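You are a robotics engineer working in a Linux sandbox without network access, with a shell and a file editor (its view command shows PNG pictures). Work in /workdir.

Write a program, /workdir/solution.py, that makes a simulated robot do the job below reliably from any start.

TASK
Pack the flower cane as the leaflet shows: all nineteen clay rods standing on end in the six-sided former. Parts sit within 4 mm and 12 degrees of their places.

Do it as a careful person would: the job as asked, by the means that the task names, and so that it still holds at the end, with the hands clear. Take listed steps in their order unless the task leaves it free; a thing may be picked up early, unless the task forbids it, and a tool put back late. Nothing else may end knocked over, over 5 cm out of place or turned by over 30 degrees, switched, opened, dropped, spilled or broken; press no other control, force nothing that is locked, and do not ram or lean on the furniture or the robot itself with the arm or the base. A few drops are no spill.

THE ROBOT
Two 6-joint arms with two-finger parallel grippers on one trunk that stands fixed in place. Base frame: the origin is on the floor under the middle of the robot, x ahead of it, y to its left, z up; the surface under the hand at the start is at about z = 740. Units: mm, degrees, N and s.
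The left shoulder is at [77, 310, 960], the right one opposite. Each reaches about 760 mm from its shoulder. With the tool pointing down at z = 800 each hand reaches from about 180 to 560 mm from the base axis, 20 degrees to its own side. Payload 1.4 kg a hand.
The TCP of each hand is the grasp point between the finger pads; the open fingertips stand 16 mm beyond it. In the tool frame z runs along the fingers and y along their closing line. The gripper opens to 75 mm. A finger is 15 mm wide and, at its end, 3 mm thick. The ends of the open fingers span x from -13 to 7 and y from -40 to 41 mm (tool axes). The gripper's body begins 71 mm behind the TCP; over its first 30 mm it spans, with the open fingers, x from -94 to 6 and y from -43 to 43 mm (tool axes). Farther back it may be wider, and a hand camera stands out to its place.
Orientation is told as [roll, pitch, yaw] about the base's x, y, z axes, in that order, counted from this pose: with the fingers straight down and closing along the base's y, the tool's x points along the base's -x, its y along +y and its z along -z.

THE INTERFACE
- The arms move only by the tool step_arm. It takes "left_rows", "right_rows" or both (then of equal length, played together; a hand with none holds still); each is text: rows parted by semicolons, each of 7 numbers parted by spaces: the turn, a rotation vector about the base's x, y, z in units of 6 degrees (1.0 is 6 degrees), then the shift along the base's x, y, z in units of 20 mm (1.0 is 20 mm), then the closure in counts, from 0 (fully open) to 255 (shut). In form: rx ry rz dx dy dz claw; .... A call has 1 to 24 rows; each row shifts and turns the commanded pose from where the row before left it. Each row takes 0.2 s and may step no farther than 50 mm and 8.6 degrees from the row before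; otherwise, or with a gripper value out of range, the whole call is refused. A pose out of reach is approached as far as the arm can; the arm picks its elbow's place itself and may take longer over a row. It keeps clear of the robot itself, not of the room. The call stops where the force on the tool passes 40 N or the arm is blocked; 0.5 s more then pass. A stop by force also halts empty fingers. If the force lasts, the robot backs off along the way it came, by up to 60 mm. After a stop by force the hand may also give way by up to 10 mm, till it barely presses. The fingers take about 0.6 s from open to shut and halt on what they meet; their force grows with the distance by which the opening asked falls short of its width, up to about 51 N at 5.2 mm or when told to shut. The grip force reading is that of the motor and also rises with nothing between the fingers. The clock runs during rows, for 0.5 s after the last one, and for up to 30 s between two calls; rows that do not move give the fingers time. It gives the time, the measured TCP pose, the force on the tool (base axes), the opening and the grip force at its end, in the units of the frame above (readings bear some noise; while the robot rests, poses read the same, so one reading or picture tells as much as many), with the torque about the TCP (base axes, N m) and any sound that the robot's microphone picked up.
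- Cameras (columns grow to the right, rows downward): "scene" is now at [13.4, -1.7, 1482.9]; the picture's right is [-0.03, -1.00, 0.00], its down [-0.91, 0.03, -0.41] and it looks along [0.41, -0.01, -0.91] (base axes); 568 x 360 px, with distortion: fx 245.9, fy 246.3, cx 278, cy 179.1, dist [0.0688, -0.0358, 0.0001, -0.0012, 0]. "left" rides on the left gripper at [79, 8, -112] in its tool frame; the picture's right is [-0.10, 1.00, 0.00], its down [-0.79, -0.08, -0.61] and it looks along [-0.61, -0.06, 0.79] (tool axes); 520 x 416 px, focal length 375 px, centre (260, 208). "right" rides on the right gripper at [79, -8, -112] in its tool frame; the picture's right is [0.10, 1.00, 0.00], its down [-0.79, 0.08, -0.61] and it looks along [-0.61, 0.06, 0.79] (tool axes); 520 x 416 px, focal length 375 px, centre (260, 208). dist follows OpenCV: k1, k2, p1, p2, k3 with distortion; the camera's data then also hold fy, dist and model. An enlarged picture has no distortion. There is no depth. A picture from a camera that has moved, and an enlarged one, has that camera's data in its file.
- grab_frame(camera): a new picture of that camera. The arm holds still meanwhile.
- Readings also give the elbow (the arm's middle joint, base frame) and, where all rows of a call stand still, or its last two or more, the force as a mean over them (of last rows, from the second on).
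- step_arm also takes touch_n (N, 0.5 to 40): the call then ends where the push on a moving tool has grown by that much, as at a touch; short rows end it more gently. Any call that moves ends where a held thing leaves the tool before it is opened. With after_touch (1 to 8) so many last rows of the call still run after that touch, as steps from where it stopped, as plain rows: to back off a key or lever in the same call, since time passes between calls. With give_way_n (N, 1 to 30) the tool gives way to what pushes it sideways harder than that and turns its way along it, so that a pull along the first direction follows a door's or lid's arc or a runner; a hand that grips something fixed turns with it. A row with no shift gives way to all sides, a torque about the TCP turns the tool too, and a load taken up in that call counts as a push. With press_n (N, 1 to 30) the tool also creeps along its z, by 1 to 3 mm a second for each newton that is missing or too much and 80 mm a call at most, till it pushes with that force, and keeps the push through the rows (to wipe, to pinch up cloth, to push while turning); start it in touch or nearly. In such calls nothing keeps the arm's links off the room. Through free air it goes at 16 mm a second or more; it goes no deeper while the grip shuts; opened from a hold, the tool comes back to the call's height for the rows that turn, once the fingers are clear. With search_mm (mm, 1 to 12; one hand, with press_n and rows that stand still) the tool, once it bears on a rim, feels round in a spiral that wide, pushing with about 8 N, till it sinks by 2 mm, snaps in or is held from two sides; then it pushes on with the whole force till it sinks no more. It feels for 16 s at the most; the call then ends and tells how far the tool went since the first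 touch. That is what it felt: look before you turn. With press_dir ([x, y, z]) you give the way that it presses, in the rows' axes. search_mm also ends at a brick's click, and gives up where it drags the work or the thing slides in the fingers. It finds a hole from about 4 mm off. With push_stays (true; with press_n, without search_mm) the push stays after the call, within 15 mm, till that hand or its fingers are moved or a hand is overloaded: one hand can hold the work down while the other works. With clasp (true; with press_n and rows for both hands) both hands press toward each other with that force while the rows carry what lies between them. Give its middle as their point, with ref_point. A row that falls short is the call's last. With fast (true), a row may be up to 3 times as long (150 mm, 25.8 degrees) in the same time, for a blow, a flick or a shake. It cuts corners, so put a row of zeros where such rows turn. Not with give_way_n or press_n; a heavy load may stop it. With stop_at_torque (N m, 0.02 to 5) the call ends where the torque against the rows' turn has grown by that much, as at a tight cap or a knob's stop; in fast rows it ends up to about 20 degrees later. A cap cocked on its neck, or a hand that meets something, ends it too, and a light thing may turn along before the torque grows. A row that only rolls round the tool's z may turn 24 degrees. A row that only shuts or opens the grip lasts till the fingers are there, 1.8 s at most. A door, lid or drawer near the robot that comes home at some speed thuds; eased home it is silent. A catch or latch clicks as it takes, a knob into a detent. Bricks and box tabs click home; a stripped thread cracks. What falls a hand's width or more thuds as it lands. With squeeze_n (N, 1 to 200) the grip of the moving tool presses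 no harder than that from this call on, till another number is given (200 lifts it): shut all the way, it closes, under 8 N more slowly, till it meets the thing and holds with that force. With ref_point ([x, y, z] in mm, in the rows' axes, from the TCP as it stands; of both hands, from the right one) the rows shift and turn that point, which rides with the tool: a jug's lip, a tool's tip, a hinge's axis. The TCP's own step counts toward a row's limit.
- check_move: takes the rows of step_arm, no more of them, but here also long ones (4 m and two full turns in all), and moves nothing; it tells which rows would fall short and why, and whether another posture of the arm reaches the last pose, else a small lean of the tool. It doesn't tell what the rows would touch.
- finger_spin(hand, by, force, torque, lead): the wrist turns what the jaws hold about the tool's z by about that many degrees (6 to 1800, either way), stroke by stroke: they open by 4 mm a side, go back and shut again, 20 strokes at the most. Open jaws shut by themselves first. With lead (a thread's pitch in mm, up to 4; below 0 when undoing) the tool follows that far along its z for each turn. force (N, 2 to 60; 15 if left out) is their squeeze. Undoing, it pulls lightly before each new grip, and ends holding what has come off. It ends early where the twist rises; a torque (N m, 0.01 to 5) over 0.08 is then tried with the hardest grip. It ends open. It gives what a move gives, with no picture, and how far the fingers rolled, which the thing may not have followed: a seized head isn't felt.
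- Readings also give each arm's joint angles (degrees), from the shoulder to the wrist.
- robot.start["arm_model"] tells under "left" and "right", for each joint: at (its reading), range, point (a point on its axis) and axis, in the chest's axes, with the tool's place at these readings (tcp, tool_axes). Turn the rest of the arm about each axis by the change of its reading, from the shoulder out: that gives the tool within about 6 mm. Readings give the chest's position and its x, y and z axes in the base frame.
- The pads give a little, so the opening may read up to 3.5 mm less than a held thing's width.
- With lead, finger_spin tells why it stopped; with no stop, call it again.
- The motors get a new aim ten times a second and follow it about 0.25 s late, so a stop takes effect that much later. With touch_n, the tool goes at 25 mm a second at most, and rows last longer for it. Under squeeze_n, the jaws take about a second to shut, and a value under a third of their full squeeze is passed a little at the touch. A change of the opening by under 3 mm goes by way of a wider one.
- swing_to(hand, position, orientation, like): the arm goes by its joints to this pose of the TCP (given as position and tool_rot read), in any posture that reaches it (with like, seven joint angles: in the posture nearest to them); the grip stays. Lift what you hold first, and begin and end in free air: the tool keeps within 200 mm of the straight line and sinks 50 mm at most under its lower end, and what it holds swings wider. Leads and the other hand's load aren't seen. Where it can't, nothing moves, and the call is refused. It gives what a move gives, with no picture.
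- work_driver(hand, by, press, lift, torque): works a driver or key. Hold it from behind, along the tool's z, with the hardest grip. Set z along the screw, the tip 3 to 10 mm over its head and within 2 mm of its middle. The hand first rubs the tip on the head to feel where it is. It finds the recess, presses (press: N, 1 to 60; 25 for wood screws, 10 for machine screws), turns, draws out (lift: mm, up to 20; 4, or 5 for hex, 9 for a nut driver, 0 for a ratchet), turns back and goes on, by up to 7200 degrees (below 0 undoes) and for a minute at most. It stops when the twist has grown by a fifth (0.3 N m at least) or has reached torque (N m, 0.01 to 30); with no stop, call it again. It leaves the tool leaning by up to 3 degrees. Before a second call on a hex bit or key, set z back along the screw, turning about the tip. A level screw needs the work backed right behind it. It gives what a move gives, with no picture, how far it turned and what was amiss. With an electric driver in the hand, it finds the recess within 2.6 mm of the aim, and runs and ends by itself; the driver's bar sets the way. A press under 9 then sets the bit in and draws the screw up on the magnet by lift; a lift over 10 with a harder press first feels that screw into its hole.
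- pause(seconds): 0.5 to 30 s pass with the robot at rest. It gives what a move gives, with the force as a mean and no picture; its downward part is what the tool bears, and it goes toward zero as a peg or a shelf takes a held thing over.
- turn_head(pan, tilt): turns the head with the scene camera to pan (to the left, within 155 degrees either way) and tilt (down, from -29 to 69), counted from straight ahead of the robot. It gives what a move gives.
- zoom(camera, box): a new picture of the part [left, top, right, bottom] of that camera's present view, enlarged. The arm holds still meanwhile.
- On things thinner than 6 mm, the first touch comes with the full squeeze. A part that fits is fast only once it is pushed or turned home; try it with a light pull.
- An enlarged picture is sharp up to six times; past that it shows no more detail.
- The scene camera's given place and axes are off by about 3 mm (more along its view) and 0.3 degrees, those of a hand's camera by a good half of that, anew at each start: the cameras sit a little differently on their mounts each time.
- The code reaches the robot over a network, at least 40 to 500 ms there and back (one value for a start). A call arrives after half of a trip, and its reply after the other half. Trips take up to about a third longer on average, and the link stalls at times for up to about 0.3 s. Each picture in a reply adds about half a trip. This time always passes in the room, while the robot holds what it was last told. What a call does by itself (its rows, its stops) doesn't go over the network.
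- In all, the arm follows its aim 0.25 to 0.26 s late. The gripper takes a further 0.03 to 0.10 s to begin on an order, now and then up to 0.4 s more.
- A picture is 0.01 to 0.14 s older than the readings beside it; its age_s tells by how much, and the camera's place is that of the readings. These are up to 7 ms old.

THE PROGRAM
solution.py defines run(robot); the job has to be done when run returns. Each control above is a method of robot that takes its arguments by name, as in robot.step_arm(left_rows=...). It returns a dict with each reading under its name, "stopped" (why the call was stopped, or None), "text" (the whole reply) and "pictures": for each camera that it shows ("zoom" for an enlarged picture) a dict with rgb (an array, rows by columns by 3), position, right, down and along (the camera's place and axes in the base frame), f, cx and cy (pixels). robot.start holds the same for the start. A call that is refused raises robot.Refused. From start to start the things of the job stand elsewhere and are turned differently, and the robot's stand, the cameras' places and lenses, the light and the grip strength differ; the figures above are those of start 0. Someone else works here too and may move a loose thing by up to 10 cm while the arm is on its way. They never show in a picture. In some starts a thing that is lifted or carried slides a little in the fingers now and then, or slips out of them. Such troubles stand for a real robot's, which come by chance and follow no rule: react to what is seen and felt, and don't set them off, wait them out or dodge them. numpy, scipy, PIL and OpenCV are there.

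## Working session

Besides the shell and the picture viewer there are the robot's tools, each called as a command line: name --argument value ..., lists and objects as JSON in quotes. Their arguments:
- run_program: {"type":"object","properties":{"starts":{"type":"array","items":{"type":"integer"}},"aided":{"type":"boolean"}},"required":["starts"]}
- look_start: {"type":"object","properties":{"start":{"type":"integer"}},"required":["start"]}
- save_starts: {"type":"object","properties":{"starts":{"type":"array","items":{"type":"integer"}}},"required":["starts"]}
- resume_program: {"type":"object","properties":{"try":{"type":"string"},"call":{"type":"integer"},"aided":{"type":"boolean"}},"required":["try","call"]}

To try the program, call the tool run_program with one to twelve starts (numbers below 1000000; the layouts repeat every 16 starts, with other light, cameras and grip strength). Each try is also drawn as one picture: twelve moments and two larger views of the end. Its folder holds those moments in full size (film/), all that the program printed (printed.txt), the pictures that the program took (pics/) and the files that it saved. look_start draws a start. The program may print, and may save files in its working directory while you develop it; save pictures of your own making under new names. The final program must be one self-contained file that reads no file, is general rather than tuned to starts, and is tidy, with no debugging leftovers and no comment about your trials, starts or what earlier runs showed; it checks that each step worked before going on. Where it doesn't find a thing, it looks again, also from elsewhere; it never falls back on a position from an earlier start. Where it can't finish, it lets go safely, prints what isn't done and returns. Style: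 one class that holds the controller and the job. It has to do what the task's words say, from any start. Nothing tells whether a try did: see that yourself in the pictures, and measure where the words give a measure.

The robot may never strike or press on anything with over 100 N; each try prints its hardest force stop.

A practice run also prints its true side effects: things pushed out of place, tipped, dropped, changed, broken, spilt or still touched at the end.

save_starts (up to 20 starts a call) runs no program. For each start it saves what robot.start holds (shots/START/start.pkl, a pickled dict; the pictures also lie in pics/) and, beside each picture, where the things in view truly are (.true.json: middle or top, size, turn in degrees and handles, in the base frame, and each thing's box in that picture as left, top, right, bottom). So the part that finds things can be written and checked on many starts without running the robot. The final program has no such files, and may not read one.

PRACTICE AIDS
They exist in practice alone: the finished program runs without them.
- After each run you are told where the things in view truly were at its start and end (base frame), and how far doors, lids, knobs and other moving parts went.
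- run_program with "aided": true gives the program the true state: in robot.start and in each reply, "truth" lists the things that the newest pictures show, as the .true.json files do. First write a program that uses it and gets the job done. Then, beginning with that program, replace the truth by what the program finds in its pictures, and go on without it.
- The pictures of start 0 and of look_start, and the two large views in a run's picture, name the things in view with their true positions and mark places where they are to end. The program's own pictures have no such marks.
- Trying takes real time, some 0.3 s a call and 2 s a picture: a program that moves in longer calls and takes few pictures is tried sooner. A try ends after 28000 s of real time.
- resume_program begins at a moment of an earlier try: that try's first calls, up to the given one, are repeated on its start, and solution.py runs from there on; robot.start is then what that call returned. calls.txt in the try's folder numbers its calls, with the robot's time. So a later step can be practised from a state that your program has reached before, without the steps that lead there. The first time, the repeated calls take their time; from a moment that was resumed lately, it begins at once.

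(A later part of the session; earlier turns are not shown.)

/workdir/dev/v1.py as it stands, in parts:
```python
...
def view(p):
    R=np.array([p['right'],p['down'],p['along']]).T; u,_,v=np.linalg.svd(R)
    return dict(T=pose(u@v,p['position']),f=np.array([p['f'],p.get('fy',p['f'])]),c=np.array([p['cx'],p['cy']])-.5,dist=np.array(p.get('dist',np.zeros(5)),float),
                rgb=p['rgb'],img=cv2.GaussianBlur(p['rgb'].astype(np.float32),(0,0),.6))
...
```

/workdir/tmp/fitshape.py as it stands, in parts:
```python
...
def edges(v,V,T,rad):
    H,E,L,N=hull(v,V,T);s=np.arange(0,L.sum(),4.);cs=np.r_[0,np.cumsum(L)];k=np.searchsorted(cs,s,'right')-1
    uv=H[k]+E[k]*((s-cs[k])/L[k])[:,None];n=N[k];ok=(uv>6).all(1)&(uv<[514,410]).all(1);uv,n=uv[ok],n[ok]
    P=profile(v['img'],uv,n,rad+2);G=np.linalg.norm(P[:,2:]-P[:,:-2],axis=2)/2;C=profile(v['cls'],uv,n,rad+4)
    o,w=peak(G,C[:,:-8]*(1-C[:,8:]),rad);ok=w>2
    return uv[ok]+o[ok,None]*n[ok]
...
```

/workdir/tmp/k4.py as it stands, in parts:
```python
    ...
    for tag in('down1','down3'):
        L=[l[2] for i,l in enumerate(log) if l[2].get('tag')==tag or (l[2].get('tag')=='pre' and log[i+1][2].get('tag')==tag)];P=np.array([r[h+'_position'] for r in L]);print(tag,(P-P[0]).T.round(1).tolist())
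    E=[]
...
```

```bash
mkdir -p /workdir/src; cd /workdir; cat > src/a_geo.py <<'EOF'
"""Packs the flower cane: six fillers, six leaves, six petals and the centre, on end in the former.

Units are mm and degrees. A pose is a 4 x 4 matrix. The hand frame has the tool's axes and its
origin midway between the fingertips.
"""
import itertools
import math
from types import SimpleNamespace as Record

import cv2
import numpy as np
from scipy.spatial import ConvexHull
from scipy.spatial.transform import Rotation

# ---------------------------------------------------------------- poses

UP = np.array([0., 0., 1.])


def pose(rotation=None, position=(0., 0., 0.)):
    rotation = np.eye(3) if rotation is None else np.asarray(rotation)
    T = np.zeros(np.broadcast_shapes(rotation.shape[:-2], np.shape(position)[:-1]) + (4, 4))
    T[..., :3, :3], T[..., :3, 3], T[..., 3, 3] = rotation, position, 1
    return T


def shift(x=0., y=0., z=0.):
    return pose(None, (x, y, z))


def spin(axis, degrees):
    """Rotation matrices about the x (0), y (1) or z (2) axis."""
    a = np.radians(degrees)
    i, j = (axis + 1) % 3, (axis + 2) % 3
    R = np.zeros(np.shape(a) + (3, 3))
    R[..., axis, axis] = 1
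    R[..., i, i] = R[..., j, j] = np.cos(a)
    R[..., j, i], R[..., i, j] = np.sin(a), -np.sin(a)
    return R


def turned(vector):
    return Rotation.from_rotvec(vector, degrees=True).as_matrix()


def turn_of(R):
    return Rotation.from_matrix(R).as_rotvec(degrees=True)


def invert(T):
    Rt = np.swapaxes(T[..., :3, :3], -1, -2)
    return pose(Rt, -(Rt @ T[..., :3, 3:])[..., 0])


def carry(T, points):
    return points @ np.swapaxes(T[..., :3, :3], -1, -2) + (T[..., None, :3, 3] if T.ndim > 2 else T[:3, 3])


def difference(A, B):
    """The shift and the turn that take pose B to pose A."""
    return np.concatenate([A[..., :3, 3] - B[..., :3, 3],
                           turn_of(A[..., :3, :3] @ np.swapaxes(B[..., :3, :3], -1, -2))], -1)


def nudged(T, step):
    return pose(turned(step[..., 3:]) @ T[..., :3, :3], T[..., :3, 3] + step[..., :3])


def heading(T):
    return math.degrees(math.atan2(T[1, 0] - T[0, 1], T[0, 0] + T[1, 1]))


def unit(v):
    return v / np.maximum(np.linalg.norm(v, axis=-1, keepdims=True), 1e-9)


def apart(A, B):
    """Level distance between two poses."""
    return np.linalg.norm(A[..., :2, 3] - B[..., :2, 3], axis=-1)


# ---------------------------------------------------------------- shapes

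OUTLINE, CREASE, PRINT = range(3)
KINDS = ("filler", "leaf", "petal", "centre")
NO_CLAY = len(KINDS)
TABLE_Z, TILE_Z, FLOOR_Z = 740., 746., 748.
HALF, CHAMFER = 17., 1.2
WALL_INNER, WALL_OUTER, WALL_HEIGHT, PLATE = 45.2, 53.1, 15.85, 74.6


def normals(polygon):
    sides = np.roll(polygon, -1, 0) - polygon
    return unit(np.c_[sides[:, 1], -sides[:, 0]])


def inset(polygon, by):
    n = normals(polygon)
    m = np.roll(n, 1, 0)
    return polygon - by * (n + m) / (1 + (n * m).sum(1))[:, None]


def bevelled(polygon, by=.53):
    along = unit(np.roll(polygon, -1, 0) - polygon)
    return np.stack([polygon - by * np.roll(along, 1, 0), polygon + by * along], 1).reshape(-1, 2)


def mirrored(half):
    half = np.array(half, float)
    other = half[::-1] * [1, -1]
    return np.vstack([half, other[other[:, 1] != 0]])


def regular(radius, count):
    return radius * spin(2, np.arange(count) * 360 / count)[:, :2, 0]


def at_height(polygon, z):
    return np.c_[polygon, np.full(len(polygon), z)]


def prism(polygon, low, high):
    return np.vstack([at_height(polygon, low), at_height(polygon, high)])


def box(low, high):
    return np.array(list(itertools.product(*zip(low, high))), float)


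def faces(corners):
    planes = ConvexHull(corners).equations
    return planes[np.unique(planes.round(3), axis=0, return_index=True)[1]]


def edge_marks(a, b, face1, face2, side, sort, step, trim=0.):
    """Points on an edge. A row holds the point, the edge's direction, the normals of its two faces,
    the direction to its outer (or brighter) side, and its sort."""
    length = np.linalg.norm(b - a)
    count = max(1, round((length - 2 * trim) / step))
    spots = length / 2 + (np.arange(count) - (count - 1) / 2) * (length - 2 * trim) / count
    return [np.r_[a + unit(b - a) * s, unit(b - a), face1, face2, side, sort] for s in spots]


def shape(marks, solids, clay=NO_CLAY, **more):
    """A thing that can be tracked. Its marks also name their clay and the solid that they lie on."""
    tags = np.tile([clay, -1 if clay == NO_CLAY else 0], (len(marks), 1))
    return Record(marks=np.c_[np.array(marks), tags], solids=solids, **more)


def former_shape():
    inner, outer = (regular(a / math.cos(math.pi / 6), 6) for a in (WALL_INNER, WALL_OUTER))
    h, c = WALL_HEIGHT, 1.5
    marks, solids = [], []
    for i in range(6):
        ends = [i, (i + 1) % 6]
        wall = np.vstack([outer[ends], inner[ends[::-1]]])
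        solids.append(faces(np.vstack([prism(wall, 0, h - c), at_height(inset(wall, c), h)])))
        for ring, sign in ((outer, 1), (inner, -1)):
            n = sign * spin(2, 60 * i + 30)[:, 0]
            a, b = at_height(ring[ends], 0)
            slope, low, top = unit(n + UP), UP * (h - c), UP * h - n * c
            marks += edge_marks(a, b, n, -UP, n, OUTLINE, 2.5, 2)
            marks += edge_marks(a + low, b + low, n, slope, n, CREASE, 2.5, 2)
            marks += edge_marks(a + top, b + top, slope, UP, n, OUTLINE, 2.5, 3)
    w = PLATE - .3
    for R in spin(2, np.arange(4) * 90):
        marks += edge_marks(R @ [w, -w, -.3], R @ [w, w, -.3], R[:, 0], UP, R[:, 0], OUTLINE, 3, 4)
    return shape(marks, solids)


def rod_shape(kind, section, grips, rests, lines=(), rings=()):
    """A rod about its middle, with +x outward in the cane. Lines (ends, half width) are dark, and rings
    (middle, radius, +1 if bright inside) are printed on both ends. A grip is (closing direction, x, y,
    cost); a rest is the direction of a side that the rod can lie on."""
    waist, cap = section, inset(section, CHAMFER)
    if len(section) < 12:
        waist, cap = bevelled(waist), bevelled(cap)
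    n = at_height(normals(waist), 0)
    marks = []
    for i, corner in enumerate(at_height(waist, 0)):
        reach = UP * (HALF - CHAMFER)
        marks += edge_marks(corner - reach, corner + reach, n[i - 1], n[i], n[i - 1] + n[i], OUTLINE, 1.8, .5)
    for end in (UP, -UP):
        low, top = at_height(waist, end[2] * (HALF - CHAMFER)), at_height(cap, end[2] * HALF)
        for i in range(len(waist)):
            j, slope = (i + 1) % len(waist), unit(n[i] + end)
            if np.linalg.norm(low[j] - low[i]) > 1.5:
                marks += edge_marks(low[i], low[j], n[i], slope, n[i] + slope, OUTLINE, 1.8, .3)
                marks += edge_marks(top[i], top[j], slope, end, slope + end, OUTLINE, 1.8, .3)
        for x0, y0, x1, y1, width in lines:
            for flip in (1, -1) if y1 else (1,):
                a, b = at_height([(x0, flip * y0), (x1, flip * y1)], end[2] * HALF)
                for side in np.outer((1, -1), np.cross(UP, unit(b - a))):
                    marks += edge_marks(a + side * width, b + side * width, end, end, side, PRINT, 1.8)
        for x, y, radius, bright in rings:
            for R in spin(2, np.arange(12) * 30):
                point = [x, y, 0] + end * HALF + radius * R[:, 0]
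                marks.append(np.r_[point, R[:, 1], end, end, -bright * R[:, 0], PRINT])
    corners = np.vstack([prism(waist, CHAMFER - HALF, HALF - CHAMFER), prism(cap, -HALF, HALF)])
    return shape(marks, [faces(prism(section, -HALF, HALF))], KINDS.index(kind),
                 kind=kind, section=waist, corners=corners, grips=grips, rests=rests)


FORMER = former_shape()
RODS = {
    "filler": rod_shape(
        "filler", mirrored([(7.21, 22.72), (-7.21, 6.39)]),
        grips=[(0, 0, 0, 0), (90, 6.8, 0, 3)], rests=[0, 180, 138.6, -138.6],
        rings=[(3.14, 9.05, 2.04, 1), (3.14, -9.05, 2.04, 1), (-2.01, 0, 2.04, 1)]),
    "leaf": rod_shape(
        "leaf", mirrored([(13.47, 1.954), (-7.56, 9.02), (-13.47, 0)]),
        grips=[(71.4, -4, -.8, 0), (-71.4, -4, .8, 0), (0, 0, 0, 3)], rests=[71.4, -71.4, 146.8, -146.8],
        lines=[(-9, 0, 10.5, 0, .42)] + [(5.389 * k - 9.97, 1.2, 5.389 * k - 10.755 + .655 * y, y, .337)
                                         for k, y in enumerate((6, 4.8, 3.4, 2.1))]),
    "petal": rod_shape(
        "petal", mirrored([(9.63, 6.31), (0.01, 11.15), (-9.63, 5.59)]),
        grips=[(0, 0, 0, 0), (61.6, 0, .2, .3), (-61.6, 0, -.2, .3)], rests=[0, 180, 63.3, -63.3, 120, -120],
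        lines=[(-6.87, 0, 3.6, 0, .28), (-6.87, 1.7, 2.13, 3.05, .28), (-6.87, 3.5, .43, 6.08, .28)]),
    "centre": rod_shape(
        "centre", regular(9.66, 24),
        grips=[(a, 0, 0, 0) for a in range(0, 180, 15)], rests=[0],
        rings=[(0, 0, 2.65, -1), (0, 0, 5.37, 1), (0, 0, 7.27, -1)]),
}
END_OVER_END = pose(spin(0, 180))


def joined(parts):
    """One rigid shape from (shape, pose) pairs."""
    marks, solids = [], []
    for part, T in parts:
        m = part.marks.copy()
        m[:, :15] = (m[:, :15].reshape(-1, 3) @ T[:3, :3].T).reshape(-1, 15)
        m[:, :3] += T[:3, 3]
        m[m[:, 17] >= 0, 17] += len(solids)
        marks.append(m)
        solids += [planes @ invert(T) for planes in part.solids]
    return Record(marks=np.vstack(marks), solids=solids)


def resting(kind, side, yaw, x, y, ground):
    """The pose of a rod that stands on end (side is None) or lies on the side in that direction."""
    R = spin(2, yaw) if side is None else spin(2, yaw) @ spin(1, 90) @ spin(2, -side)
    return pose(R, (x, y, ground - (RODS[kind].corners @ R[2]).min()))


def stands(T):
    return abs(T[2, 2]) > .9


# The hand: the pad's outline (x, z), and the convex pieces of a finger, the body and the camera.
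PAD = np.array([(5.5, 0), (-5.5, 0), (-16.7, -13.4), (-23.3, -26), (7.4, -26)])
FINGER = [np.array([(x, y, z) for x, z in PAD for y in (0, 3.2 - .18 * z)]),
          np.vstack([box((-23.3, 0, -26), (7.4, 7.9, -26)), box((-41, 0, -58), (10, 28, -58))]),
          np.vstack([box((-41, 0, -58), (10, 28, -58)), box((-56, 0, -86), (10, 30, -86))])]
BODY = [box((-95, -45, -116), (8, 45, -84)), box((-95, -52, -220), (25, 52, -116))]
CAMERA = box((-24, -24, -30), (24, 24, 2))


def finger_corners(gap):
    return [(piece + [0, gap / 2, 0]) * [1, sign, 1] for piece in FINGER for sign in (1, -1)]
EOF
cat > src/b_vis.py <<'EOF'


# ---------------------------------------------------------------- pictures

def clay_maps(image):
    """How surely each pixel shows each kind of clay, from 0 to 1."""
    level = np.log(image + 12)
    a, b = level[..., 0] - level[..., 1], level[..., 2] - level[..., 1]
    margins = [np.minimum(-a - .09, b + .1) / .08,
               np.minimum(np.minimum(-a - .12, -b - .3), .65 * a - b + .05) / .1,
               np.minimum(a - .05, b + .3 * a - .1) / .1,
               np.minimum(a - .05, -b - .85) / .15]
    return np.clip(.5 + np.stack(margins, -1) / 2, 0, 1).astype(np.float32)


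def make_view(picture):
    """A picture with its lens, its camera's pose, and the solids (camera frame) that block its sight."""
    u, _, vt = np.linalg.svd(np.array([picture["right"], picture["down"], picture["along"]]).T)
    image = cv2.GaussianBlur(picture["rgb"].astype(np.float32), (0, 0), .6)
    return Record(pose=pose(u @ vt, picture["position"]), image=image, clay=clay_maps(image),
                  focal=np.array([picture["f"], picture.get("fy", picture["f"])]),
                  centre=np.array([picture["cx"], picture["cy"]]) - .5,
                  dist=np.array(picture.get("dist", np.zeros(5)), float),
                  size=np.array(image.shape[1::-1]), blockers=[], covered=np.zeros(image.shape[:2], np.uint8))


def pixels(view, points):
    """Where points of the camera's frame show."""
    p = points[..., :2] / np.maximum(points[..., 2:], 1e-3)
    if view.dist.any():
        k1, k2, p1, p2, k3 = view.dist
        r, x, y = np.minimum((p * p).sum(-1, keepdims=True), 2.2), p[..., :1], p[..., 1:]
        p = p * (1 + r * (k1 + r * (k2 + r * k3))) + np.concatenate(
            [2 * p1 * x * y + p2 * (r + 2 * x * x), p1 * (r + 2 * y * y) + 2 * p2 * x * y], -1)
    return p * view.focal + view.centre


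def shows(view, points):
    """Where points of the base frame show."""
    return pixels(view, carry(invert(view.pose), np.asarray(points, float)))


def ray(view, pixel):
    """The direction (camera frame) in which a pixel looks."""
    direction = np.r_[(pixel - view.centre) / view.focal, 1]
    for _ in range(6):
        direction[:2] += (pixel - pixels(view, direction)) / view.focal
    return unit(direction)


def on_level(view, pixel, z):
    direction = view.pose[:3, :3] @ ray(view, pixel)
    return view.pose[:3, 3] + direction * (z - view.pose[2, 3]) / min(direction[2], -.05)


def within(view, spots, margin=0):
    return ((spots >= margin) & (spots <= view.size - 1 - margin)).all(-1)


def sample(image, spots, border=cv2.BORDER_REPLICATE):
    spots = spots.astype(np.float32)
    return cv2.remap(image, spots[..., 0], spots[..., 1], cv2.INTER_LINEAR, borderMode=border)


def paint(canvas, spots, value=1):
    hull = cv2.convexHull(np.int32(np.clip(spots, -2000, 2000) * 16))
    return cv2.fillConvexPoly(canvas, hull, value, shift=4)


def block(view, corners):
    """Notes a convex solid (camera frame) that hides what lies behind it."""
    view.blockers.append(faces(corners))
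    paint(view.covered, pixels(view, corners))


def hidden(planes, eye, points, margin):
    a = planes[:, :3] @ eye + planes[:, 3] - margin
    b = points @ planes[:, :3].T + planes[:, 3] - margin
    t = a / np.where(a == b, 1e-9, a - b)
    enters = np.where((a > 0) & (b <= 0), t, 0).max(1)
    leaves = np.where((a <= 0) & (b > 0), t, 1).min(1)
    return ~((a > 0) & (b > 0)).any(1) & (enters < leaves)


def visible_marks(view, thing, T, others=()):
    """The marks of a thing at T (camera frame) that can be seen past the other solids (same frame)."""
    m, eye = thing.marks, invert(T)[:3, 3]
    sight = unit(eye - m[:, :3])
    a, b = (sight * m[:, 6:9]).sum(1), (sight * m[:, 9:12]).sum(1)
    sharp = a * view.focal[0] / T[2, 3] > .9
    facing = np.select([m[:, 15] == OUTLINE, m[:, 15] == CREASE], [a * b < 0, np.maximum(a, b) > 0], (a > .25) & sharp)
    points = carry(T, m[:, :3])
    m = m[facing & (points[:, 2] > 20) & within(view, pixels(view, points), 4)]
    for k, planes in enumerate(thing.solids):
        m = m[(m[:, 17] == k) | ~hidden(planes, eye, m[:, :3], -.05)]
    for planes, margin in [(p, .8) for p in view.blockers] + [(p, -.2) for p in others]:
        m = m[~hidden(planes, np.zeros(3), carry(T, m[:, :3]), margin)]
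    return m


def projected(view, marks, T):
    """The marks' pixels, and the directions across them toward their outer side."""
    points = carry(T, marks[:, :3])
    spots = pixels(view, points)
    along, side = (pixels(view, points + .1 * marks[:, k:k + 3] @ T[:3, :3].T) - spots for k in (3, 12))
    across = unit(np.c_[along[:, 1], -along[:, 0]])
    return spots, across * np.where((across * side).sum(1) < 0, -1, 1)[:, None]


def profiles(image, spots, across, radius):
    line = spots[:, None] + np.arange(-radius, radius + 1)[:, None] * across[:, None]
    along = np.c_[-across[:, 1], across[:, 0]][:, None]
    return sum(sample(image, line + k * along) for k in (-1.2, 0, 1.2)) / 3


def find_edges(view, marks, spots, across, radius):
    """How far across each mark the nearest fitting edge lies, and how much it can be trusted."""
    colour = profiles(view.image, spots, across, radius + 2)
    slope = (colour[:, 2:] - colour[:, :-2]) / 2
    is_print = marks[:, 15] == PRINT
    strength = np.where(is_print[:, None], slope.sum(2) / math.sqrt(3), np.linalg.norm(slope, axis=2))
    middle = strength[:, 1:-1]
    score = middle * ((middle >= strength[:, 2:]) & (middle > strength[:, :-2]))
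    rows = np.flatnonzero((marks[:, 16] != NO_CLAY) & ~is_print)
    if len(rows):
        clay = profiles(view.clay, spots[rows], across[rows], radius + 3)[np.arange(len(rows)), :, np.int_(marks[rows, 16])]
        score[rows] *= clay[:, :-6] * (1 - clay[:, 6:])
    steps = np.arange(-radius, radius + 1)
    k = np.argmax(np.minimum(score, 25 + .3 * score) * np.exp(-.6 * (steps / radius) ** 2), 1)
    i = np.arange(len(k))
    a, b, c = strength[i, k], strength[i, k + 1], strength[i, k + 2]
    offset = steps[k] + np.clip(.5 * (a - c) / np.minimum(a - 2 * b + c, -1e-6), -1, 1)
    return offset, np.clip((score[i, k] - 2) / 10, 0, 1)


def firmness(mm, degrees):
    """The information matrix of a pose that is known to within these bounds."""
    return np.diag(1 / np.r_[np.ones(3) * mm, np.ones(3) * degrees] ** 2)


def both(R):
    return np.kron(np.eye(2), R)


def track(view, thing, T, prior, radii, others=(), anchor=None):
    """Fits a thing's pose to the picture's edges. The pose, and the prior information that ties it to the
    anchor, are in the base frame. Gives the pose, the picture's information on it, and the share of
    the marks that were met."""
    back, axes = invert(view.pose), both(view.pose[:3, :3])
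    T, anchor = back @ T, back @ (T if anchor is None else anchor)
    prior, others = axes.T @ prior @ axes, [planes @ view.pose for planes in others]
    for stage, radius in enumerate(radii):
        if stage in (0, len(radii) - 2):
            marks = visible_marks(view, thing, T, others)
        if len(marks) < 12:
            return Record(pose=view.pose @ T, information=np.zeros((6, 6)), support=0., count=0)
        spots, across = projected(view, marks, T)
        offset, trust = find_edges(view, marks, spots, across, radius)
        if radius > 1.2 * view.focal[0] / T[2, 3]:
            trust = trust * np.where((marks[:, 15] == PRINT) & (marks[:, 16] != NO_CLAY), .2, 1)
        found, lens = spots + offset[:, None] * across, across * view.focal
        for step in range(5):
            points = carry(T, marks[:, :3])
            gradient = np.c_[lens, -(lens * points[:, :2]).sum(1) / points[:, 2]] / points[:, 2:]
            J = np.c_[gradient, np.radians(np.cross(points - T[:3, 3], gradient))]
            miss = ((found - pixels(view, points)) * across).sum(1)
            scale = max(.45 * radius * .72 ** step, .4)
            weight = trust / (1 + (miss / scale) ** 2) ** 2 / (3 * scale ** 2)
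            information = J.T @ (J * weight[:, None])
            T = nudged(T, np.linalg.solve(information + prior, J.T @ (weight * miss) + prior @ difference(anchor, T)))
    met = (np.abs(miss) < max(.8, .2 * view.focal[0] / T[2, 3])) & (trust > 0)
    return Record(pose=view.pose @ T, information=axes @ information @ axes.T, support=met.mean(), count=met.sum())


def slid_to(view, T, pixel):
    """A pose (camera frame) swung about the camera so that its origin shows at the pixel."""
    axis = np.cross(unit(T[:3, 3]), ray(view, pixel))
    return pose(turned(np.degrees(axis))) @ T


def spot_former(view):
    """Finds the bright hexagon on its dark plate in a view of the whole table."""
    xs, ys = np.arange(200, 760, 2.), np.arange(-450, 450, 2.)
    grid = np.stack(np.meshgrid(xs, ys, [FLOOR_Z + 12], indexing="ij"), -1)[:, :, 0]
    level = np.log(sample(view.image, shows(view, grid)).mean(2) + 10)
    patch = np.stack(np.meshgrid(*[np.arange(-88, 89, 2.)] * 2, indexing="ij"), -1)
    found = []
    for yaw in range(-45, 45, 5):
        local = patch @ spin(2, yaw)[:2, :2]
        radius = (local @ normals(regular(1, 6)).T).max(2)
        wall, plate = (radius > 46) & (radius < 52), (radius > 58) & (np.abs(local).max(2) < 66)
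        score = cv2.filter2D(level, -1, np.float32(wall / wall.sum() - plate / plate.sum()))
        i, j = np.unravel_index(score.argmax(), score.shape)
        found.append((score[i, j], pose(spin(2, yaw), (xs[i], ys[j], FLOOR_Z))))
    return max(found, key=lambda f: f[0])


def lock_on(view, thing, T, reach):
    """A first pose for tracking a thing that may show up to so many pixels from where it is expected."""
    level = np.log(view.image.mean(2) + 15)
    gx, gy = (cv2.GaussianBlur(cv2.Sobel(level, cv2.CV_32F, *d), (0, 0), 1.5) for d in ((1, 0), (0, 1)))
    T = invert(view.pose) @ T
    marks = visible_marks(view, thing, T)[::2]
    if len(marks) < 6:
        return view.pose @ T
    moves = np.stack(np.meshgrid(*[np.arange(-reach, reach + 1, 2.)] * 2), -1).reshape(-1, 1, 2)
    found = []
    for angle, scale in itertools.product(np.linspace(-1, 1, 7) * reach / 8, 1 + np.linspace(-1, 1, 3) * reach / 1000):
        guess = pose(turned(angle * T[:3, 2]) @ T[:3, :3], T[:3, 3] * scale)
        spots, across = projected(view, marks, guess)
        slope = sum(sample(g, spots + moves, cv2.BORDER_CONSTANT) * n for g, n in zip((gx, gy), across.T))
        score = np.minimum(np.abs(slope), 1.2).mean(1)
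        found.append((score.max(), slid_to(view, guess, pixels(view, guess[:3, 3]) + moves[score.argmax(), 0])))
    return view.pose @ max(found, key=lambda f: f[0])[1]


def clay_patch(view, kind):
    """+1 where the kind's clay shows, -1 where something else does, and 0 where the hand is in the way."""
    return (2 * view.clay[..., KINDS.index(kind)] - 1) * (1 - view.covered)


def match_outlines(view, evidence, kind, guesses, reach):
    """Slides each guess (base frame) by up to reach mm to where its silhouette takes in the most clay.
    Gives (area in mm2, share of the silhouette, pose), best first."""
    back = invert(view.pose)
    middle = (back @ guesses[0])[:3, 3]
    grain = .7 * view.focal[0] / middle[2]
    half, slack = 52, math.ceil(reach / .7)
    origin = pixels(view, middle)
    steps = np.arange(-half - slack, half + slack + 1) * grain
    patch = sample(cv2.blur(evidence, (math.ceil(grain) | 1,) * 2), origin + np.stack(np.meshgrid(steps, steps), -1),
                   cv2.BORDER_CONSTANT)
    patch = cv2.morphologyEx(patch, cv2.MORPH_CLOSE, np.ones((3, 3)))
    moves = np.stack(np.meshgrid(*[np.arange(-slack, slack + 1)] * 2), -1)
    toll = np.where(np.linalg.norm(moves, axis=2) > slack, 1e4, 0)
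    found = []
    for guess in guesses:
        T = back @ guess
        spots = (pixels(view, carry(T, RODS[kind].corners)) - origin) / grain + half
        inside = cv2.resize(paint(np.zeros((6 * half + 3,) * 2, np.float32), 3 * spots + 1), (2 * half + 1,) * 2,
                            interpolation=cv2.INTER_AREA)
        rim = cv2.dilate(inside, np.ones((5, 5))) - inside
        score = cv2.matchTemplate(patch, inside - .5 * rim, cv2.TM_CCORR) - .5 * rim.sum() - toll
        k = np.unravel_index(score.argmax(), score.shape)
        direction = ray(view, pixels(view, T[:3, 3]) + moves[k] * grain)
        T = pose(T[:3, :3], direction * T[2, 3] / direction[2])
        found.append((.49 * score[k], score[k] / inside.sum(), view.pose @ T))
    return sorted(found, key=lambda f: -f[0])


def pale_end(view, T):
    """How much paler a petal's end face is on its inner half than on its outer half."""
    z = HALF * np.sign((view.pose[:3, 3] - T[:3, 3]) @ T[:3, 2])
    half = np.stack(np.meshgrid(np.linspace(3, 7.5, 6), np.linspace(-4.5, 4.5, 9), [z]), -1)[:, :, 0]
    spots = [shows(view, carry(T, half * [sign, 1, 1])) for sign in (-1, 1)]
    inner, outer = (np.log(sample(view.image, s)[..., 1].mean() + 12) for s in spots)
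    return inner - outer


def rest_poses(kind, x, y, ground, lying=True):
    yaws = [0] if kind == "centre" else range(0, 360, 10)
    poses = [resting(kind, None, yaw, x, y, ground) for yaw in yaws]
    if lying:
        sides = [side for side in RODS[kind].rests if side >= 0]
        poses += [resting(kind, side, yaw, x, y, ground) for side in sides
                  for yaw in range(0, 180 if side in (0, 180) else 360, 12)]
    return poses


def is_white(colours):
    level = np.log(colours + 12)
    return (level[..., 2] - level[..., 0] > -.32) & (colours[..., 1] > 85)


def is_wood(colours):
    level = np.log(colours + 12)
    red, blue = level[..., 0] - level[..., 1], level[..., 2] - level[..., 1]
    return (red > .08) & (red < .5) & (blue < -.17) & (blue > -.85) & (colours[..., 1] > 60)


def ground_under(view, x, y):
    ring = at_height(regular(20, 24) + [x, y], TILE_Z)
    colours = sample(view.image, shows(view, ring)[None])
    return TILE_Z if is_white(colours).sum() > is_wood(colours).sum() else TABLE_Z


def spot_rods(view, kind, ignore):
    """The rods of one kind in an enlarged view of the table, as (fit, pose)."""
    evidence = np.where(ignore, -1, clay_patch(view, kind)).astype(np.float32)
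    found = []
    for _ in range(14):
        blobs = cv2.morphologyEx(np.uint8(evidence > 0), cv2.MORPH_CLOSE, np.ones((3, 3)))
        count, labels, stats, middles = cv2.connectedComponentsWithStats(blobs)
        if count < 2 or stats[1:, 4].max() < 60:
            break
        k = 1 + stats[1:, 4].argmax()
        x, y, _ = on_level(view, middles[k], TILE_Z + HALF)
        scale = view.focal[0] / carry(invert(view.pose), np.array([x, y, TILE_Z]))[2]
        corners = np.array([stats[k, :2], stats[k, :2] + stats[k, 2:4]])
        if not (150 < x < 800 and abs(y) < 750 and 200 < stats[k, 4] / scale ** 2 < 4500 and within(view, corners, 2).all()):
            evidence[labels == k] = -1
            continue
        ground = ground_under(view, x, y)
        x, y, _ = on_level(view, middles[k], ground + HALF - 3)
        guesses = rest_poses(kind, x, y, ground)
        ranked = match_outlines(view, evidence, kind, guesses, 6 + max(0, stats[k, 2:4].max() / scale - 45) / 2)
        bonus = [(.04 * stands(T) + (.25 * pale_end(view, T) if kind == "petal" and stands(T) else 0)) for _, _, T in ranked]
        best = int(np.argmax([area / ranked[0][0] + extra for (area, _, _), extra in zip(ranked, bonus)]))
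        _, fit, T = ranked[best]
        height = ground - (RODS[kind].corners @ T[2, :3]).min()
        T[:3, 3] = on_level(view, shows(view, T[:3, 3]), height)
        found.append((fit, T))
        taken = paint(np.zeros_like(blobs), shows(view, carry(T, RODS[kind].corners)))
        evidence[cv2.dilate(taken, np.ones((3, 3))) > 0] = -1
        if fit < .3:
            evidence[labels == k] = -1
    return found


def spot_leaflets(view):
    """The corners (base frame) of the white cards that lean back at the table's far side."""
    white = cv2.morphologyEx(np.uint8(is_white(view.image)), cv2.MORPH_OPEN, np.ones((2, 2)))
    cards = []
    for contour in cv2.findContours(white, cv2.RETR_EXTERNAL, cv2.CHAIN_APPROX_NONE)[0]:
        if cv2.contourArea(contour) < 2000:
            continue
        quad = cv2.approxPolyN(contour, 4)[0].astype(float)
        quad = quad[np.argsort(quad[:, 1])]
        feet = np.array([on_level(view, p, TABLE_Z + 1) for p in sorted(quad[2:], key=lambda p: p[0])])
        if feet[:, 0].min() < 480 or on_level(view, quad[:2].mean(0), TABLE_Z)[0] < feet[:, 0].mean() + 300:
            continue
        rise = 304 * (UP * math.cos(math.radians(26)) + np.cross(UP, unit(feet[1] - feet[0])) * math.sin(math.radians(26)))
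        cards.append(np.vstack([feet, feet + rise]))
    return cards
EOF
cat > tmp/t_scene.py <<'EOF'
import sys,pickle,glob,time
exec(open('src/a_geo.py').read());exec(open('src/b_vis.py').read())
np.set_printoptions(precision=1,suppress=True,linewidth=170)
ims=[]
for f in sorted(glob.glob('runs/01[01]*/log.pkl')):
    st,log=pickle.load(open(f,'rb'));t0=time.time()
    S=make_view([l for l in log if l[0]=='grab_frame'][0][2]['pictures']['scene']);Z=[make_view(l[2]['pictures']['zoom']) for l in log if l[0]=='zoom' and l[1]['camera']=='scene']
    truth={tuple(t['centre']):t for l in log[:12] for t in l[2].get('truth',[]) if 'rod' in t['name']}
    sc,F=spot_former(S);cards=spot_leaflets(S);out=[]
    for kind in KINDS:
        found=[]
        for v in Z:
            ig=np.zeros(v.covered.shape,np.uint8)
            for c in cards: paint(ig,shows(v,c))
            found+=spot_rods(v,kind,ig)
        found.sort(key=lambda f:-f[0]);keep=[]
        for fit,T in found:
            if all(apart(T,K)>15 for _,K in keep): keep.append((fit,T))
        n=1 if kind=='centre' else 6;s=''
        for i,(fit,T) in enumerate(keep):
            tt=[t for t in truth.values() if kind in t['name'] and np.linalg.norm(np.array(t['centre'][:2])-T[:2,3])<15]
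            if i>=n: s+=' X%.2f%s'%(fit,T[:2,3].round().astype(int))
            elif tt:
                t=tt[0];e=T[:3,3]-t['centre'];dy=(heading(T)-t['yaw']+180)%360-180;ly=t['centre'][2]<755
                if abs(e[2])>2 or np.abs(e).max()>9 or (abs(dy)>12 and not ly) or ly==stands(T) or fit<.6: s+=' [%.2f %s dy%d %s %s]'%(fit,e,dy,'st' if stands(T) else 'ly',t['centre'])
            elif kind=='centre' or fit<.6 or not stands(T): s+=' (%.2f %s %s)'%(fit,T[:3,3].round().astype(int),'st' if stands(T) else 'ly')
        if len(keep)<n: s+=' MISSING'
        if s: out.append(kind[0]+s)
    print(f[14:17],'%.2f'%sc,len(cards),'%.0fs'%(time.time()-t0),' | '.join(out))
    im=np.uint8(S.image).copy()
    for c in cards:
        cv2.polylines(im,[np.int32(shows(S,c[[0,1,3,2]]))],True,(255,0,0))
    ims.append(im[40:230,130:568])
cv2.imwrite('tmp/a.png',np.vstack([np.hstack(ims[i:i+4]) for i in range(0,16,4)])[...,::-1])
EOF
python tmp/t_scene.py
```

```text
101 0.75 3 7s f [0.76 [  1.1 -12.8   0. ] dy-4 st [369.0, -390.0, 763.0]] [0.69 [  1.8 -11.6   0. ] dy0 st [406.0, -282.0, 763.0]] [0.69 [  1.1 -11.2   0. ] dy4 st [387.0, -336.0, 763.0]] [0.66 [  2.4 -12.3   0. ] dy2 st [481.0, -308.0, 763.0]] | l [0.85 [  1.8 -13.6   0. ] dy1 st [420.0, -470.0, 763.0]] [0.82 [  0.9 -12.8   0. ] dy-1 st [349.0, -445.0, 763.0]] [0.78 [ -0.5 -13.5   0.1] dy12 ly [261.0, -522.0, 746.0]] | p [0.83 [ 1.4 -9.7  0. ] dy2 st [373.0, 14.0, 763.0]] [0.82 [ 1.7 -9.7  0. ] dy-1 st [394.0, 67.0, 763.0]] [0.80 [ 1.2 -9.7  0. ] dy0 st [303.0, 42.0, 763.0]] | c (0.54 [460 219 763] st) X-0.29[ 436 -635]
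103 0.79 2 6s f X-0.78[ 587 -628] | l X0.02[ 516 -553] | c (0.59 [438 407 763] st) X-0.41[ 434 -461]
110 0.85 3 6s l X0.06[ 520 -515] | c (0.84 [660 487 750] ly) X-0.36[ 428 -412]
124 0.75 2 5s c (0.76 [601 190 757] st) X-0.20[ 432 -564]
136 0.77 3 8s l X-0.33[ 576 -513] | c (0.75 [664 436 757] st) X-0.46[ 488 -412]
147 0.80 2 6s l [0.83 [ 0.  -7.2 -6. ] dy-8 st [385.0, -450.0, 763.0]] X0.16[ 614 -613] | c (0.67 [615 325 763] st) X-0.21[ 533 -522]
160 0.73 3 8s l X0.12[ 564 -658] | c (0.50 [432 288 763] st) X-0.33[ 485 -563]
161 0.70 2 9s f X0.38[700 -64] X0.16[717 -32] X0.04[728 -89] X-0.59[ 705 -243] X-0.63[ 724 -241] X-0.64[ 726 -206] X-0.68[763 -51] | l [0.86 [10.4  4.2  0. ] dy-5 st [531.0, 285.0, 763.0]] [0.85 [10.4  5.4  0. ] dy4 st [449.0, 334.0, 763.0]] X0.12[ 512 -605] | p [0.83 [ 9.2  3.3 -0. ] dy-4 st [539.0, 227.0, 763.0]] X0.15[737 -61] X0.10[ 696 -223] | c (0.59 [534 346 763] st) X-0.30[ 435 -513]
162 0.84 3 6s c (0.61 [532 249 763] st) X-0.28[ 440 -574]
164 0.87 2 7s l X0.37[ 560 -564] X-0.55[ 590 -604] | c (0.67 [374 373 763] st) X-0.17[ 479 -470]
166 0.79 3 7s c (0.58 [427 257 763] st) X-0.21[ 433 -623]
169 0.84 3 5s c (0.50 [583 202 763] st) X-0.32[ 439 -618]
170 0.90 3 6s l X0.12[ 515 -613] | c (0.68 [493 339 763] st) X-0.28[ 435 -520]
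171 0.69 2 6s f (0.56 [ 510 -403  763] st) (0.52 [ 513 -347  763] st) [0.51 [ 2.3 -4.3  0. ] dy0 st [427.0, -394.0, 763.0]] [0.47 [ 2.3 -5.2  0. ] dy-4 st [513.0, -284.0, 763.0]] [0.47 [ 2.3 -4.3 -0. ] dy-2 st [430.0, -337.0, 763.0]] [0.43 [ 2.6 -5.6  0. ] dy-5 st [433.0, -280.0, 763.0]] | c (0.79 [483 234 750] ly) X-0.25[ 436 -624]
173 0.81 3 8s l X-0.37[ 570 -670] | c (0.58 [500 275 763] st) X-0.34[ 485 -574]
175 0.85 2 6s f [0.59 [-3.1 -3.2  0. ] dy1 st [428.0, -181.0, 763.0]] [0.57 [-3.7 -2.9  0. ] dy3 st [508.0, -181.0, 763.0]] | l X-0.49[ 515 -614] | c (0.76 [451 376 757] st) X-0.22[ 431 -521]
```

View /workdir/tmp/a.png

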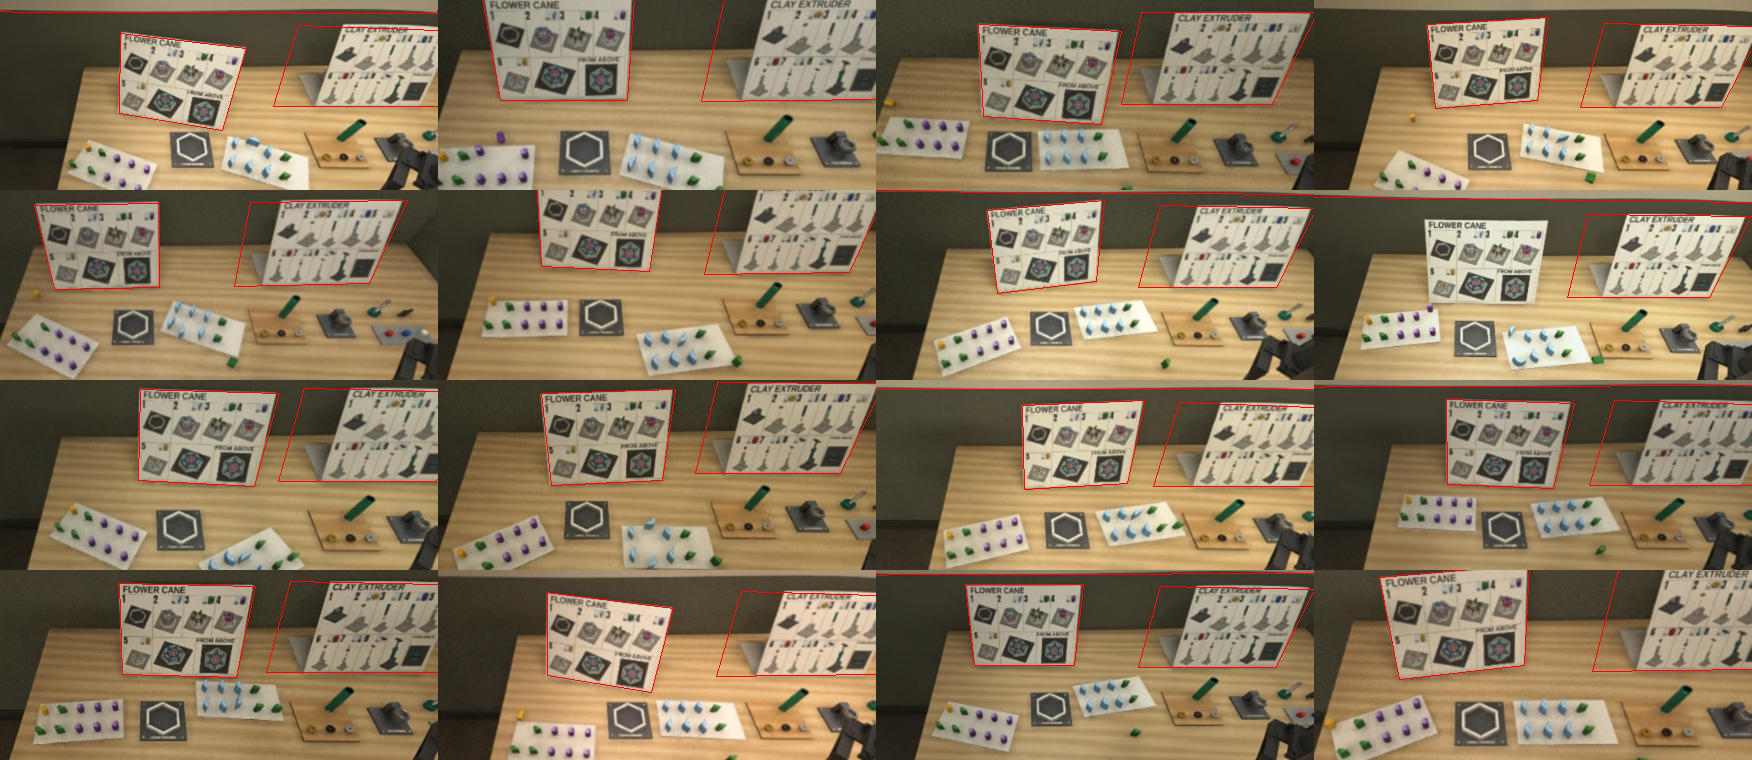

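```bash
cd /workdir; cat > tmp/t_col.py <<'EOF'
import sys,pickle,glob,time
exec(open('src/a_geo.py').read());exec(open('src/b_vis.py').read())
np.set_printoptions(precision=2,suppress=True,linewidth=170)
def ab(c): L=np.log(c+1.);return np.stack([L[...,0]-L[...,1],L[...,2]-L[...,1]],-1)
rows=[];px={}
for f in sorted(glob.glob('runs/01[01]*/log.pkl')):
    st,log=pickle.load(open(f,'rb'))
    S=make_view([l for l in log if l[0]=='grab_frame'][0][2]['pictures']['scene']);Z=[make_view(l[2]['pictures']['zoom']) for l in log if l[0]=='zoom' and l[1]['camera']=='scene']
    sc,F=spot_former(S);v=Z[1];r=track(v,FORMER,F,firmness([8,8,.1],[.1,.1,5]),(6,4,3,2));F=r.pose
    H=regular(49.15/math.cos(math.pi/6),6);P=np.vstack([H*t+np.roll(H,1,0)*(1-t) for t in(.2,.35,.5,.65,.8)])
    wall=np.median(sample(v.image,shows(v,carry(F,at_height(P,WALL_HEIGHT)))[None])[0],0)
    G=np.stack(np.meshgrid(np.arange(230,330,5.),np.arange(-100,100,5.),[740]),-1)[:,:,0];wood=np.median(sample(S.image,shows(S,G)).reshape(-1,3),0)
    row=[ab(wall),ab(wood)]
    for kind in KINDS:
        C=[]
        for v in Z:
            for fit,T in spot_rods(v,kind,np.zeros(v.covered.shape,np.uint8)):
                if fit>.42 and T[0,3]<680:
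                    m=cv2.erode(paint(np.zeros(v.covered.shape,np.uint8),shows(v,carry(T,RODS[kind].corners))),np.ones((3,3)));C.append(v.image[m>0])
        C=np.vstack(C);row.append(np.median(ab(C),0));px.setdefault(kind,[]).append((C,wall))
    for v in Z[3:]: px.setdefault('bg',[]).append((v.image[v.clay.max(2)<.05][::40],wall))
    rows.append(np.ravel(row));print(f[14:17],wall.round(),rows[-1],'%.2f'%r.support,F[:2,3].round(),round(heading(F),1))
R=np.array(rows);print('mean',R.mean(0));print('sd',R.std(0));print('sd-wall',(R-np.tile(R[:,:2],6)).std(0));print('sd-wood',(R-np.tile(R[:,2:4],6)).std(0))
pickle.dump(px,open('tmp/px.pkl','wb'))
EOF
python tmp/t_col.py
```

```text
101 [247. 244. 228.] [ 0.01 -0.07  0.16 -0.28 -0.25  0.09 -0.57 -0.76  0.38  0.49  0.31 -1.5 ] 0.83 [ 468. -161.] -0.1
103 [213. 210. 194.] [ 0.02 -0.08  0.14 -0.28 -0.27  0.13 -0.65 -0.76  0.42  0.61  0.29 -1.66] 0.97 [465.   5.] 0.2
110 [187. 182. 163.] [ 0.02 -0.11  0.15 -0.34 -0.29  0.1  -0.66 -0.8   0.44  0.61  0.27 -1.83] 0.96 [465.  50.] -0.2
124 [246. 234. 206.] [ 0.05 -0.13  0.15 -0.3  -0.23  0.05 -0.55 -0.82  0.4   0.42  0.39 -2.06] 0.91 [462. -96.] 0.2
136 [192. 187. 172.] [ 0.03 -0.08  0.17 -0.31 -0.25  0.12 -0.68 -0.78  0.45  0.64  0.34 -2.02] 0.69 [521.  54.] 0.0
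147 [213. 203. 180.] [ 0.05 -0.12  0.19 -0.37 -0.26  0.09 -0.63 -0.83  0.44  0.56  0.32 -1.73] 0.96 [561. -52.] 0.1
160 [251. 249. 229.] [ 0.   -0.09  0.14 -0.31 -0.28  0.09 -0.63 -0.79  0.36  0.51  0.29 -1.54] 0.94 [516. -98.] 0.0
161 [241. 245. 231.] [-0.02 -0.06  0.13 -0.28 -0.28  0.1  -0.66 -0.81  0.42  0.55  0.27 -1.64] 0.87 [471. -47.] -0.6
162 [208. 205. 184.] [ 0.01 -0.11  0.15 -0.33 -0.29  0.09 -0.64 -0.79  0.4   0.56  0.29 -1.65] 0.96 [ 470. -103.] 0.1
164 [196. 186. 160.] [ 0.05 -0.15  0.19 -0.39 -0.26  0.06 -0.64 -0.88  0.47  0.56  0.33 -1.85] 0.99 [508.  -4.] 0.0
166 [248. 240. 214.] [ 0.03 -0.12  0.17 -0.35 -0.26  0.07 -0.62 -0.81  0.41  0.52  0.3  -1.58] 0.95 [ 465. -152.] -0.0
169 [204. 198. 180.] [ 0.03 -0.1   0.18 -0.33 -0.29  0.11 -0.64 -0.8   0.42  0.6   0.29 -1.59] 0.95 [ 468. -146.] 0.2
170 [188. 178. 157.] [ 0.05 -0.12  0.19 -0.35 -0.26  0.09 -0.68 -0.87  0.48  0.6   0.33 -1.84] 0.84 [467. -49.] -0.2
171 [254. 241. 223.] [ 0.05 -0.08  0.22 -0.3  -0.19  0.08 -0.49 -0.78  0.43  0.46  0.33 -1.68] 0.91 [ 467. -154.] 0.0
173 [205. 201. 183.] [ 0.02 -0.09  0.16 -0.33 -0.29  0.12 -0.65 -0.8   0.39  0.56  0.29 -1.66] 0.95 [ 512. -102.] 0.3
175 [215. 201. 179.] [ 0.07 -0.11  0.19 -0.34 -0.24  0.09 -0.59 -0.82  0.47  0.58  0.34 -1.82] 0.96 [461. -54.] -0.0
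mean [ 0.03 -0.1   0.17 -0.32 -0.26  0.09 -0.62 -0.81  0.42  0.55  0.31 -1.73]
sd [0.02 0.02 0.02 0.03 0.03 0.02 0.05 0.03 0.03 0.06 0.03 0.16]
sd-wall [0.   0.   0.01 0.02 0.02 0.02 0.05 0.02 0.02 0.06 0.02 0.15]
sd-wood [0.01 0.02 0.   0.   0.02 0.03 0.05 0.02 0.03 0.07 0.03 0.15]
```

```bash
cd /workdir; python - <<'EOF'
import re
s=open('src/b_vis.py').read()
old=s[s.index("def clay_maps"):s.index("def pixels")]
new='''def tints(colours):
    """Red over green and blue over green, in logarithms."""
    level = np.log(colours + 12.)
    return level[..., 0] - level[..., 1], level[..., 2] - level[..., 1]


def is_white(colours):
    red, blue = tints(colours)
    return (blue - red > -.27) & (colours[..., 1] > 85)


def is_wood(colours):
    red, blue = tints(colours)
    return (red > .07) & (red < .5) & (blue < -.17) & (blue > -.8) & (colours[..., 1] > 60)


def colour_gains(picture):
    """Channel gains that give the table's wood its usual tint."""
    colours = cv2.blur(picture["rgb"], (3, 3)).astype(float)
    wood = colours[is_wood(colours) & (colours[..., 1] > 100)]
    if len(wood) < 3000:
        return np.ones(3)
    red, blue = np.median(tints(wood), 1)
    return np.exp(np.clip([.16 - red, 0, -.33 - blue], -.07, .07) * [1, 1, .6])


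def clay_maps(image):
    """How surely each pixel shows each kind of clay, from 0 to 1."""
    red, blue = tints(image)
    margins = [np.minimum(np.minimum(-red - .05, blue + .1), blue - red - .1) / .07,
               np.minimum(np.minimum(-red - .12, -blue - .3), .65 * red - blue + .05) / .1,
               np.minimum(red - .04, blue + .3 * red - .07) / .09,
               np.minimum(red - .05, .8 * red - blue - .95) / .15]
    return np.clip(.5 + np.stack(margins, -1) / 2, 0, 1).astype(np.float32)


def make_view(picture, gains):
    """A picture with its lens, its camera's pose, and the solids (camera frame) that block its sight."""
    u, _, vt = np.linalg.svd(np.array([picture["right"], picture["down"], picture["along"]]).T)
    image = cv2.GaussianBlur(np.float32(picture["rgb"] * gains), (0, 0), .6)
    return Record(pose=pose(u @ vt, picture["position"]), image=image, clay=clay_maps(image),
                  focal=np.array([picture["f"], picture.get("fy", picture["f"])]),
                  centre=np.array([picture["cx"], picture["cy"]]) - .5,
                  dist=np.array(picture.get("dist", np.zeros(5)), float),
                  size=np.array(image.shape[1::-1]), blockers=[], covered=np.zeros(image.shape[:2], np.uint8))


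'''
s=s.replace(old,new)
i=s.rindex("def is_white");s=s[:i]+s[s.index("def ground_under"):]
s=s.replace(".8 * red - blue - .95","-.8 * red - blue - .5")
s=s.replace("if feet[:, 0].min() < 480 or","if not 480 < feet[:, 0].min() < 1000 or")
open('src/b_vis.py','w').write(s)
t=open('tmp/t_scene.py').read()
t=t.replace("S=make_view([l for l in log if l[0]=='grab_frame'][0][2]['pictures']['scene']);Z=[make_view(l[2]['pictures']['zoom'])","P=[l for l in log if l[0]=='grab_frame'][0][2]['pictures']['scene'];g=colour_gains(P);S=make_view(P,g);Z=[make_view(l[2]['pictures']['zoom'],g)").replace("np.abs(e).max()>9","np.abs(e).max()>14")
open('tmp/t_scene.py','w').write(t)
EOF
cat > tmp/t_cls.py <<'EOF'
import sys,pickle,glob,time
exec(open('src/a_geo.py').read());exec(open('src/b_vis.py').read())
np.set_printoptions(precision=2,suppress=True,linewidth=170)
def show(v):
    c=v.clay@np.array([[0,255,255],[0,255,0],[255,0,255],[255,0,0]]);a=v.clay.max(2,keepdims=True);return np.uint8(np.clip(v.image*(1-a)+c,0,255))
ims=[]
for f in sorted(glob.glob('runs/01[012]*/log.pkl')):
    st,log=pickle.load(open(f,'rb'))
    if '012' in f:
        H=[l[2]['pictures']['zoom'] for i,l in enumerate(log) if l[0]=='zoom' and log[i-1][2].get('kind')=='centre'];g=colour_gains([l[2]['pictures']['left'] for l in log if l[0]=='grab_frame' and l[1]['camera']=='left'][-1])
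        ims+=[cv2.resize(show(make_view(p,g)),(260,208)) for p in (H[:4])];continue
    o=[]
    for h in('right','left'):
        P=[l[2]['pictures'][h] for l in log if l[0]=='grab_frame' and l[1]['camera']==h];g=colour_gains(P[-1]);o.append(g[::2])
        ims.append(cv2.resize(show(make_view(P[0],g)),(260,208),interpolation=cv2.INTER_AREA))
    print(f[14:17],np.ravel(o),end='; ')
cv2.imwrite('tmp/a.png',np.vstack([np.hstack(ims[i:i+6]) for i in range(0,36,6)])[...,::-1])
EOF
python tmp/t_scene.py;python tmp/t_cls.py
```

```text
101 0.75 2 6s f [0.59 [  2.7 -12.5   0. ] dy2 st [481.0, -308.0, 763.0]] | c (0.74 [460 219 763] st) X0.16[ 435 -635]
103 0.79 2 5s l X0.08[ 516 -554] | c (0.73 [438 407 763] st) X0.11[ 425 -454]
110 0.85 2 6s l X-0.24[ 518 -515] X-0.70[ 543 -531] | c (0.87 [660 487 750] ly) X0.14[ 422 -409]
124 0.75 2 5s c (0.85 [602 190 757] st) X0.17[ 431 -563]
136 0.77 2 7s l X-0.31[ 577 -512] | c (0.86 [665 436 757] st) X0.11[ 481 -411]
147 0.80 2 6s l [0.84 [ 0.  -7.2 -6. ] dy-8 st [385.0, -450.0, 763.0]] X-0.22[ 616 -617] X-0.67[ 650 -641] | c (0.79 [615 325 763] st) X0.16[ 532 -521]
160 0.73 2 7s l X0.17[ 564 -657] | c (0.68 [432 288 763] st) X0.12[ 484 -564]
161 0.70 2 6s l X0.19[ 512 -605] | p [0.18 [7. 2. 0.] dy-10 st [587.0, 123.0, 763.0]] | c (0.75 [534 346 763] st) X0.15[ 435 -514]
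162 0.84 2 5s f [0.52 [ 6.5 -3.7  0. ] dy7 st [242.0, -229.0, 763.0]] | c (0.75 [533 249 763] st) X0.16[ 440 -573]
164 0.87 2 6s l X0.18[ 559 -564] | c (0.77 [374 373 763] st) X0.16[ 477 -469]
166 0.79 2 6s c (0.73 [428 257 763] st) X0.19[ 433 -622]
169 0.84 2 4s c (0.67 [583 202 763] st) X0.17[ 438 -616]
170 0.90 2 6s l X0.03[ 513 -622] X-0.70[ 533 -606] | c (0.80 [493 339 763] st) X0.13[ 434 -520]
171 0.69 2 5s c (0.86 [482 234 750] ly) X0.15[ 435 -624]
173 0.81 2 6s l X-0.36[ 570 -670] | c (0.75 [500 275 763] st) X0.11[ 485 -573]
175 0.85 2 5s l X-0.55[ 515 -614] | c (0.86 [452 377 757] st) X0.15[ 430 -520]
101 [0.99 1.01 0.98 1.04]; 103 [0.99 0.99 0.98 1.  ]; 110 [0.99 1.   0.99 1.01]; 124 [0.98 1.03 1.01 1.03]; 136 [0.98 1.   1.   1.  ]; 147 [0.96 1.02 0.98 1.04]; 160 [0.99 1.   1.02 1.  ]; 161 [0.97 1.03 0.99 1.03]; 162 [0.97 1.04 0.95 1.04]; 164 [1.01 1.03 0.99 1.03]; 166 [0.99 1.02 0.99 1.03]; 169 [1.   1.   1.   1.02]; 170 [0.93 1.04 0.93 1.04]; 171 [0.96 1.01 0.93 1.03]; 173 [0.97 1.03 0.95 1.04]; 175 [0.94 1.02 0.93 1.03]; 
```

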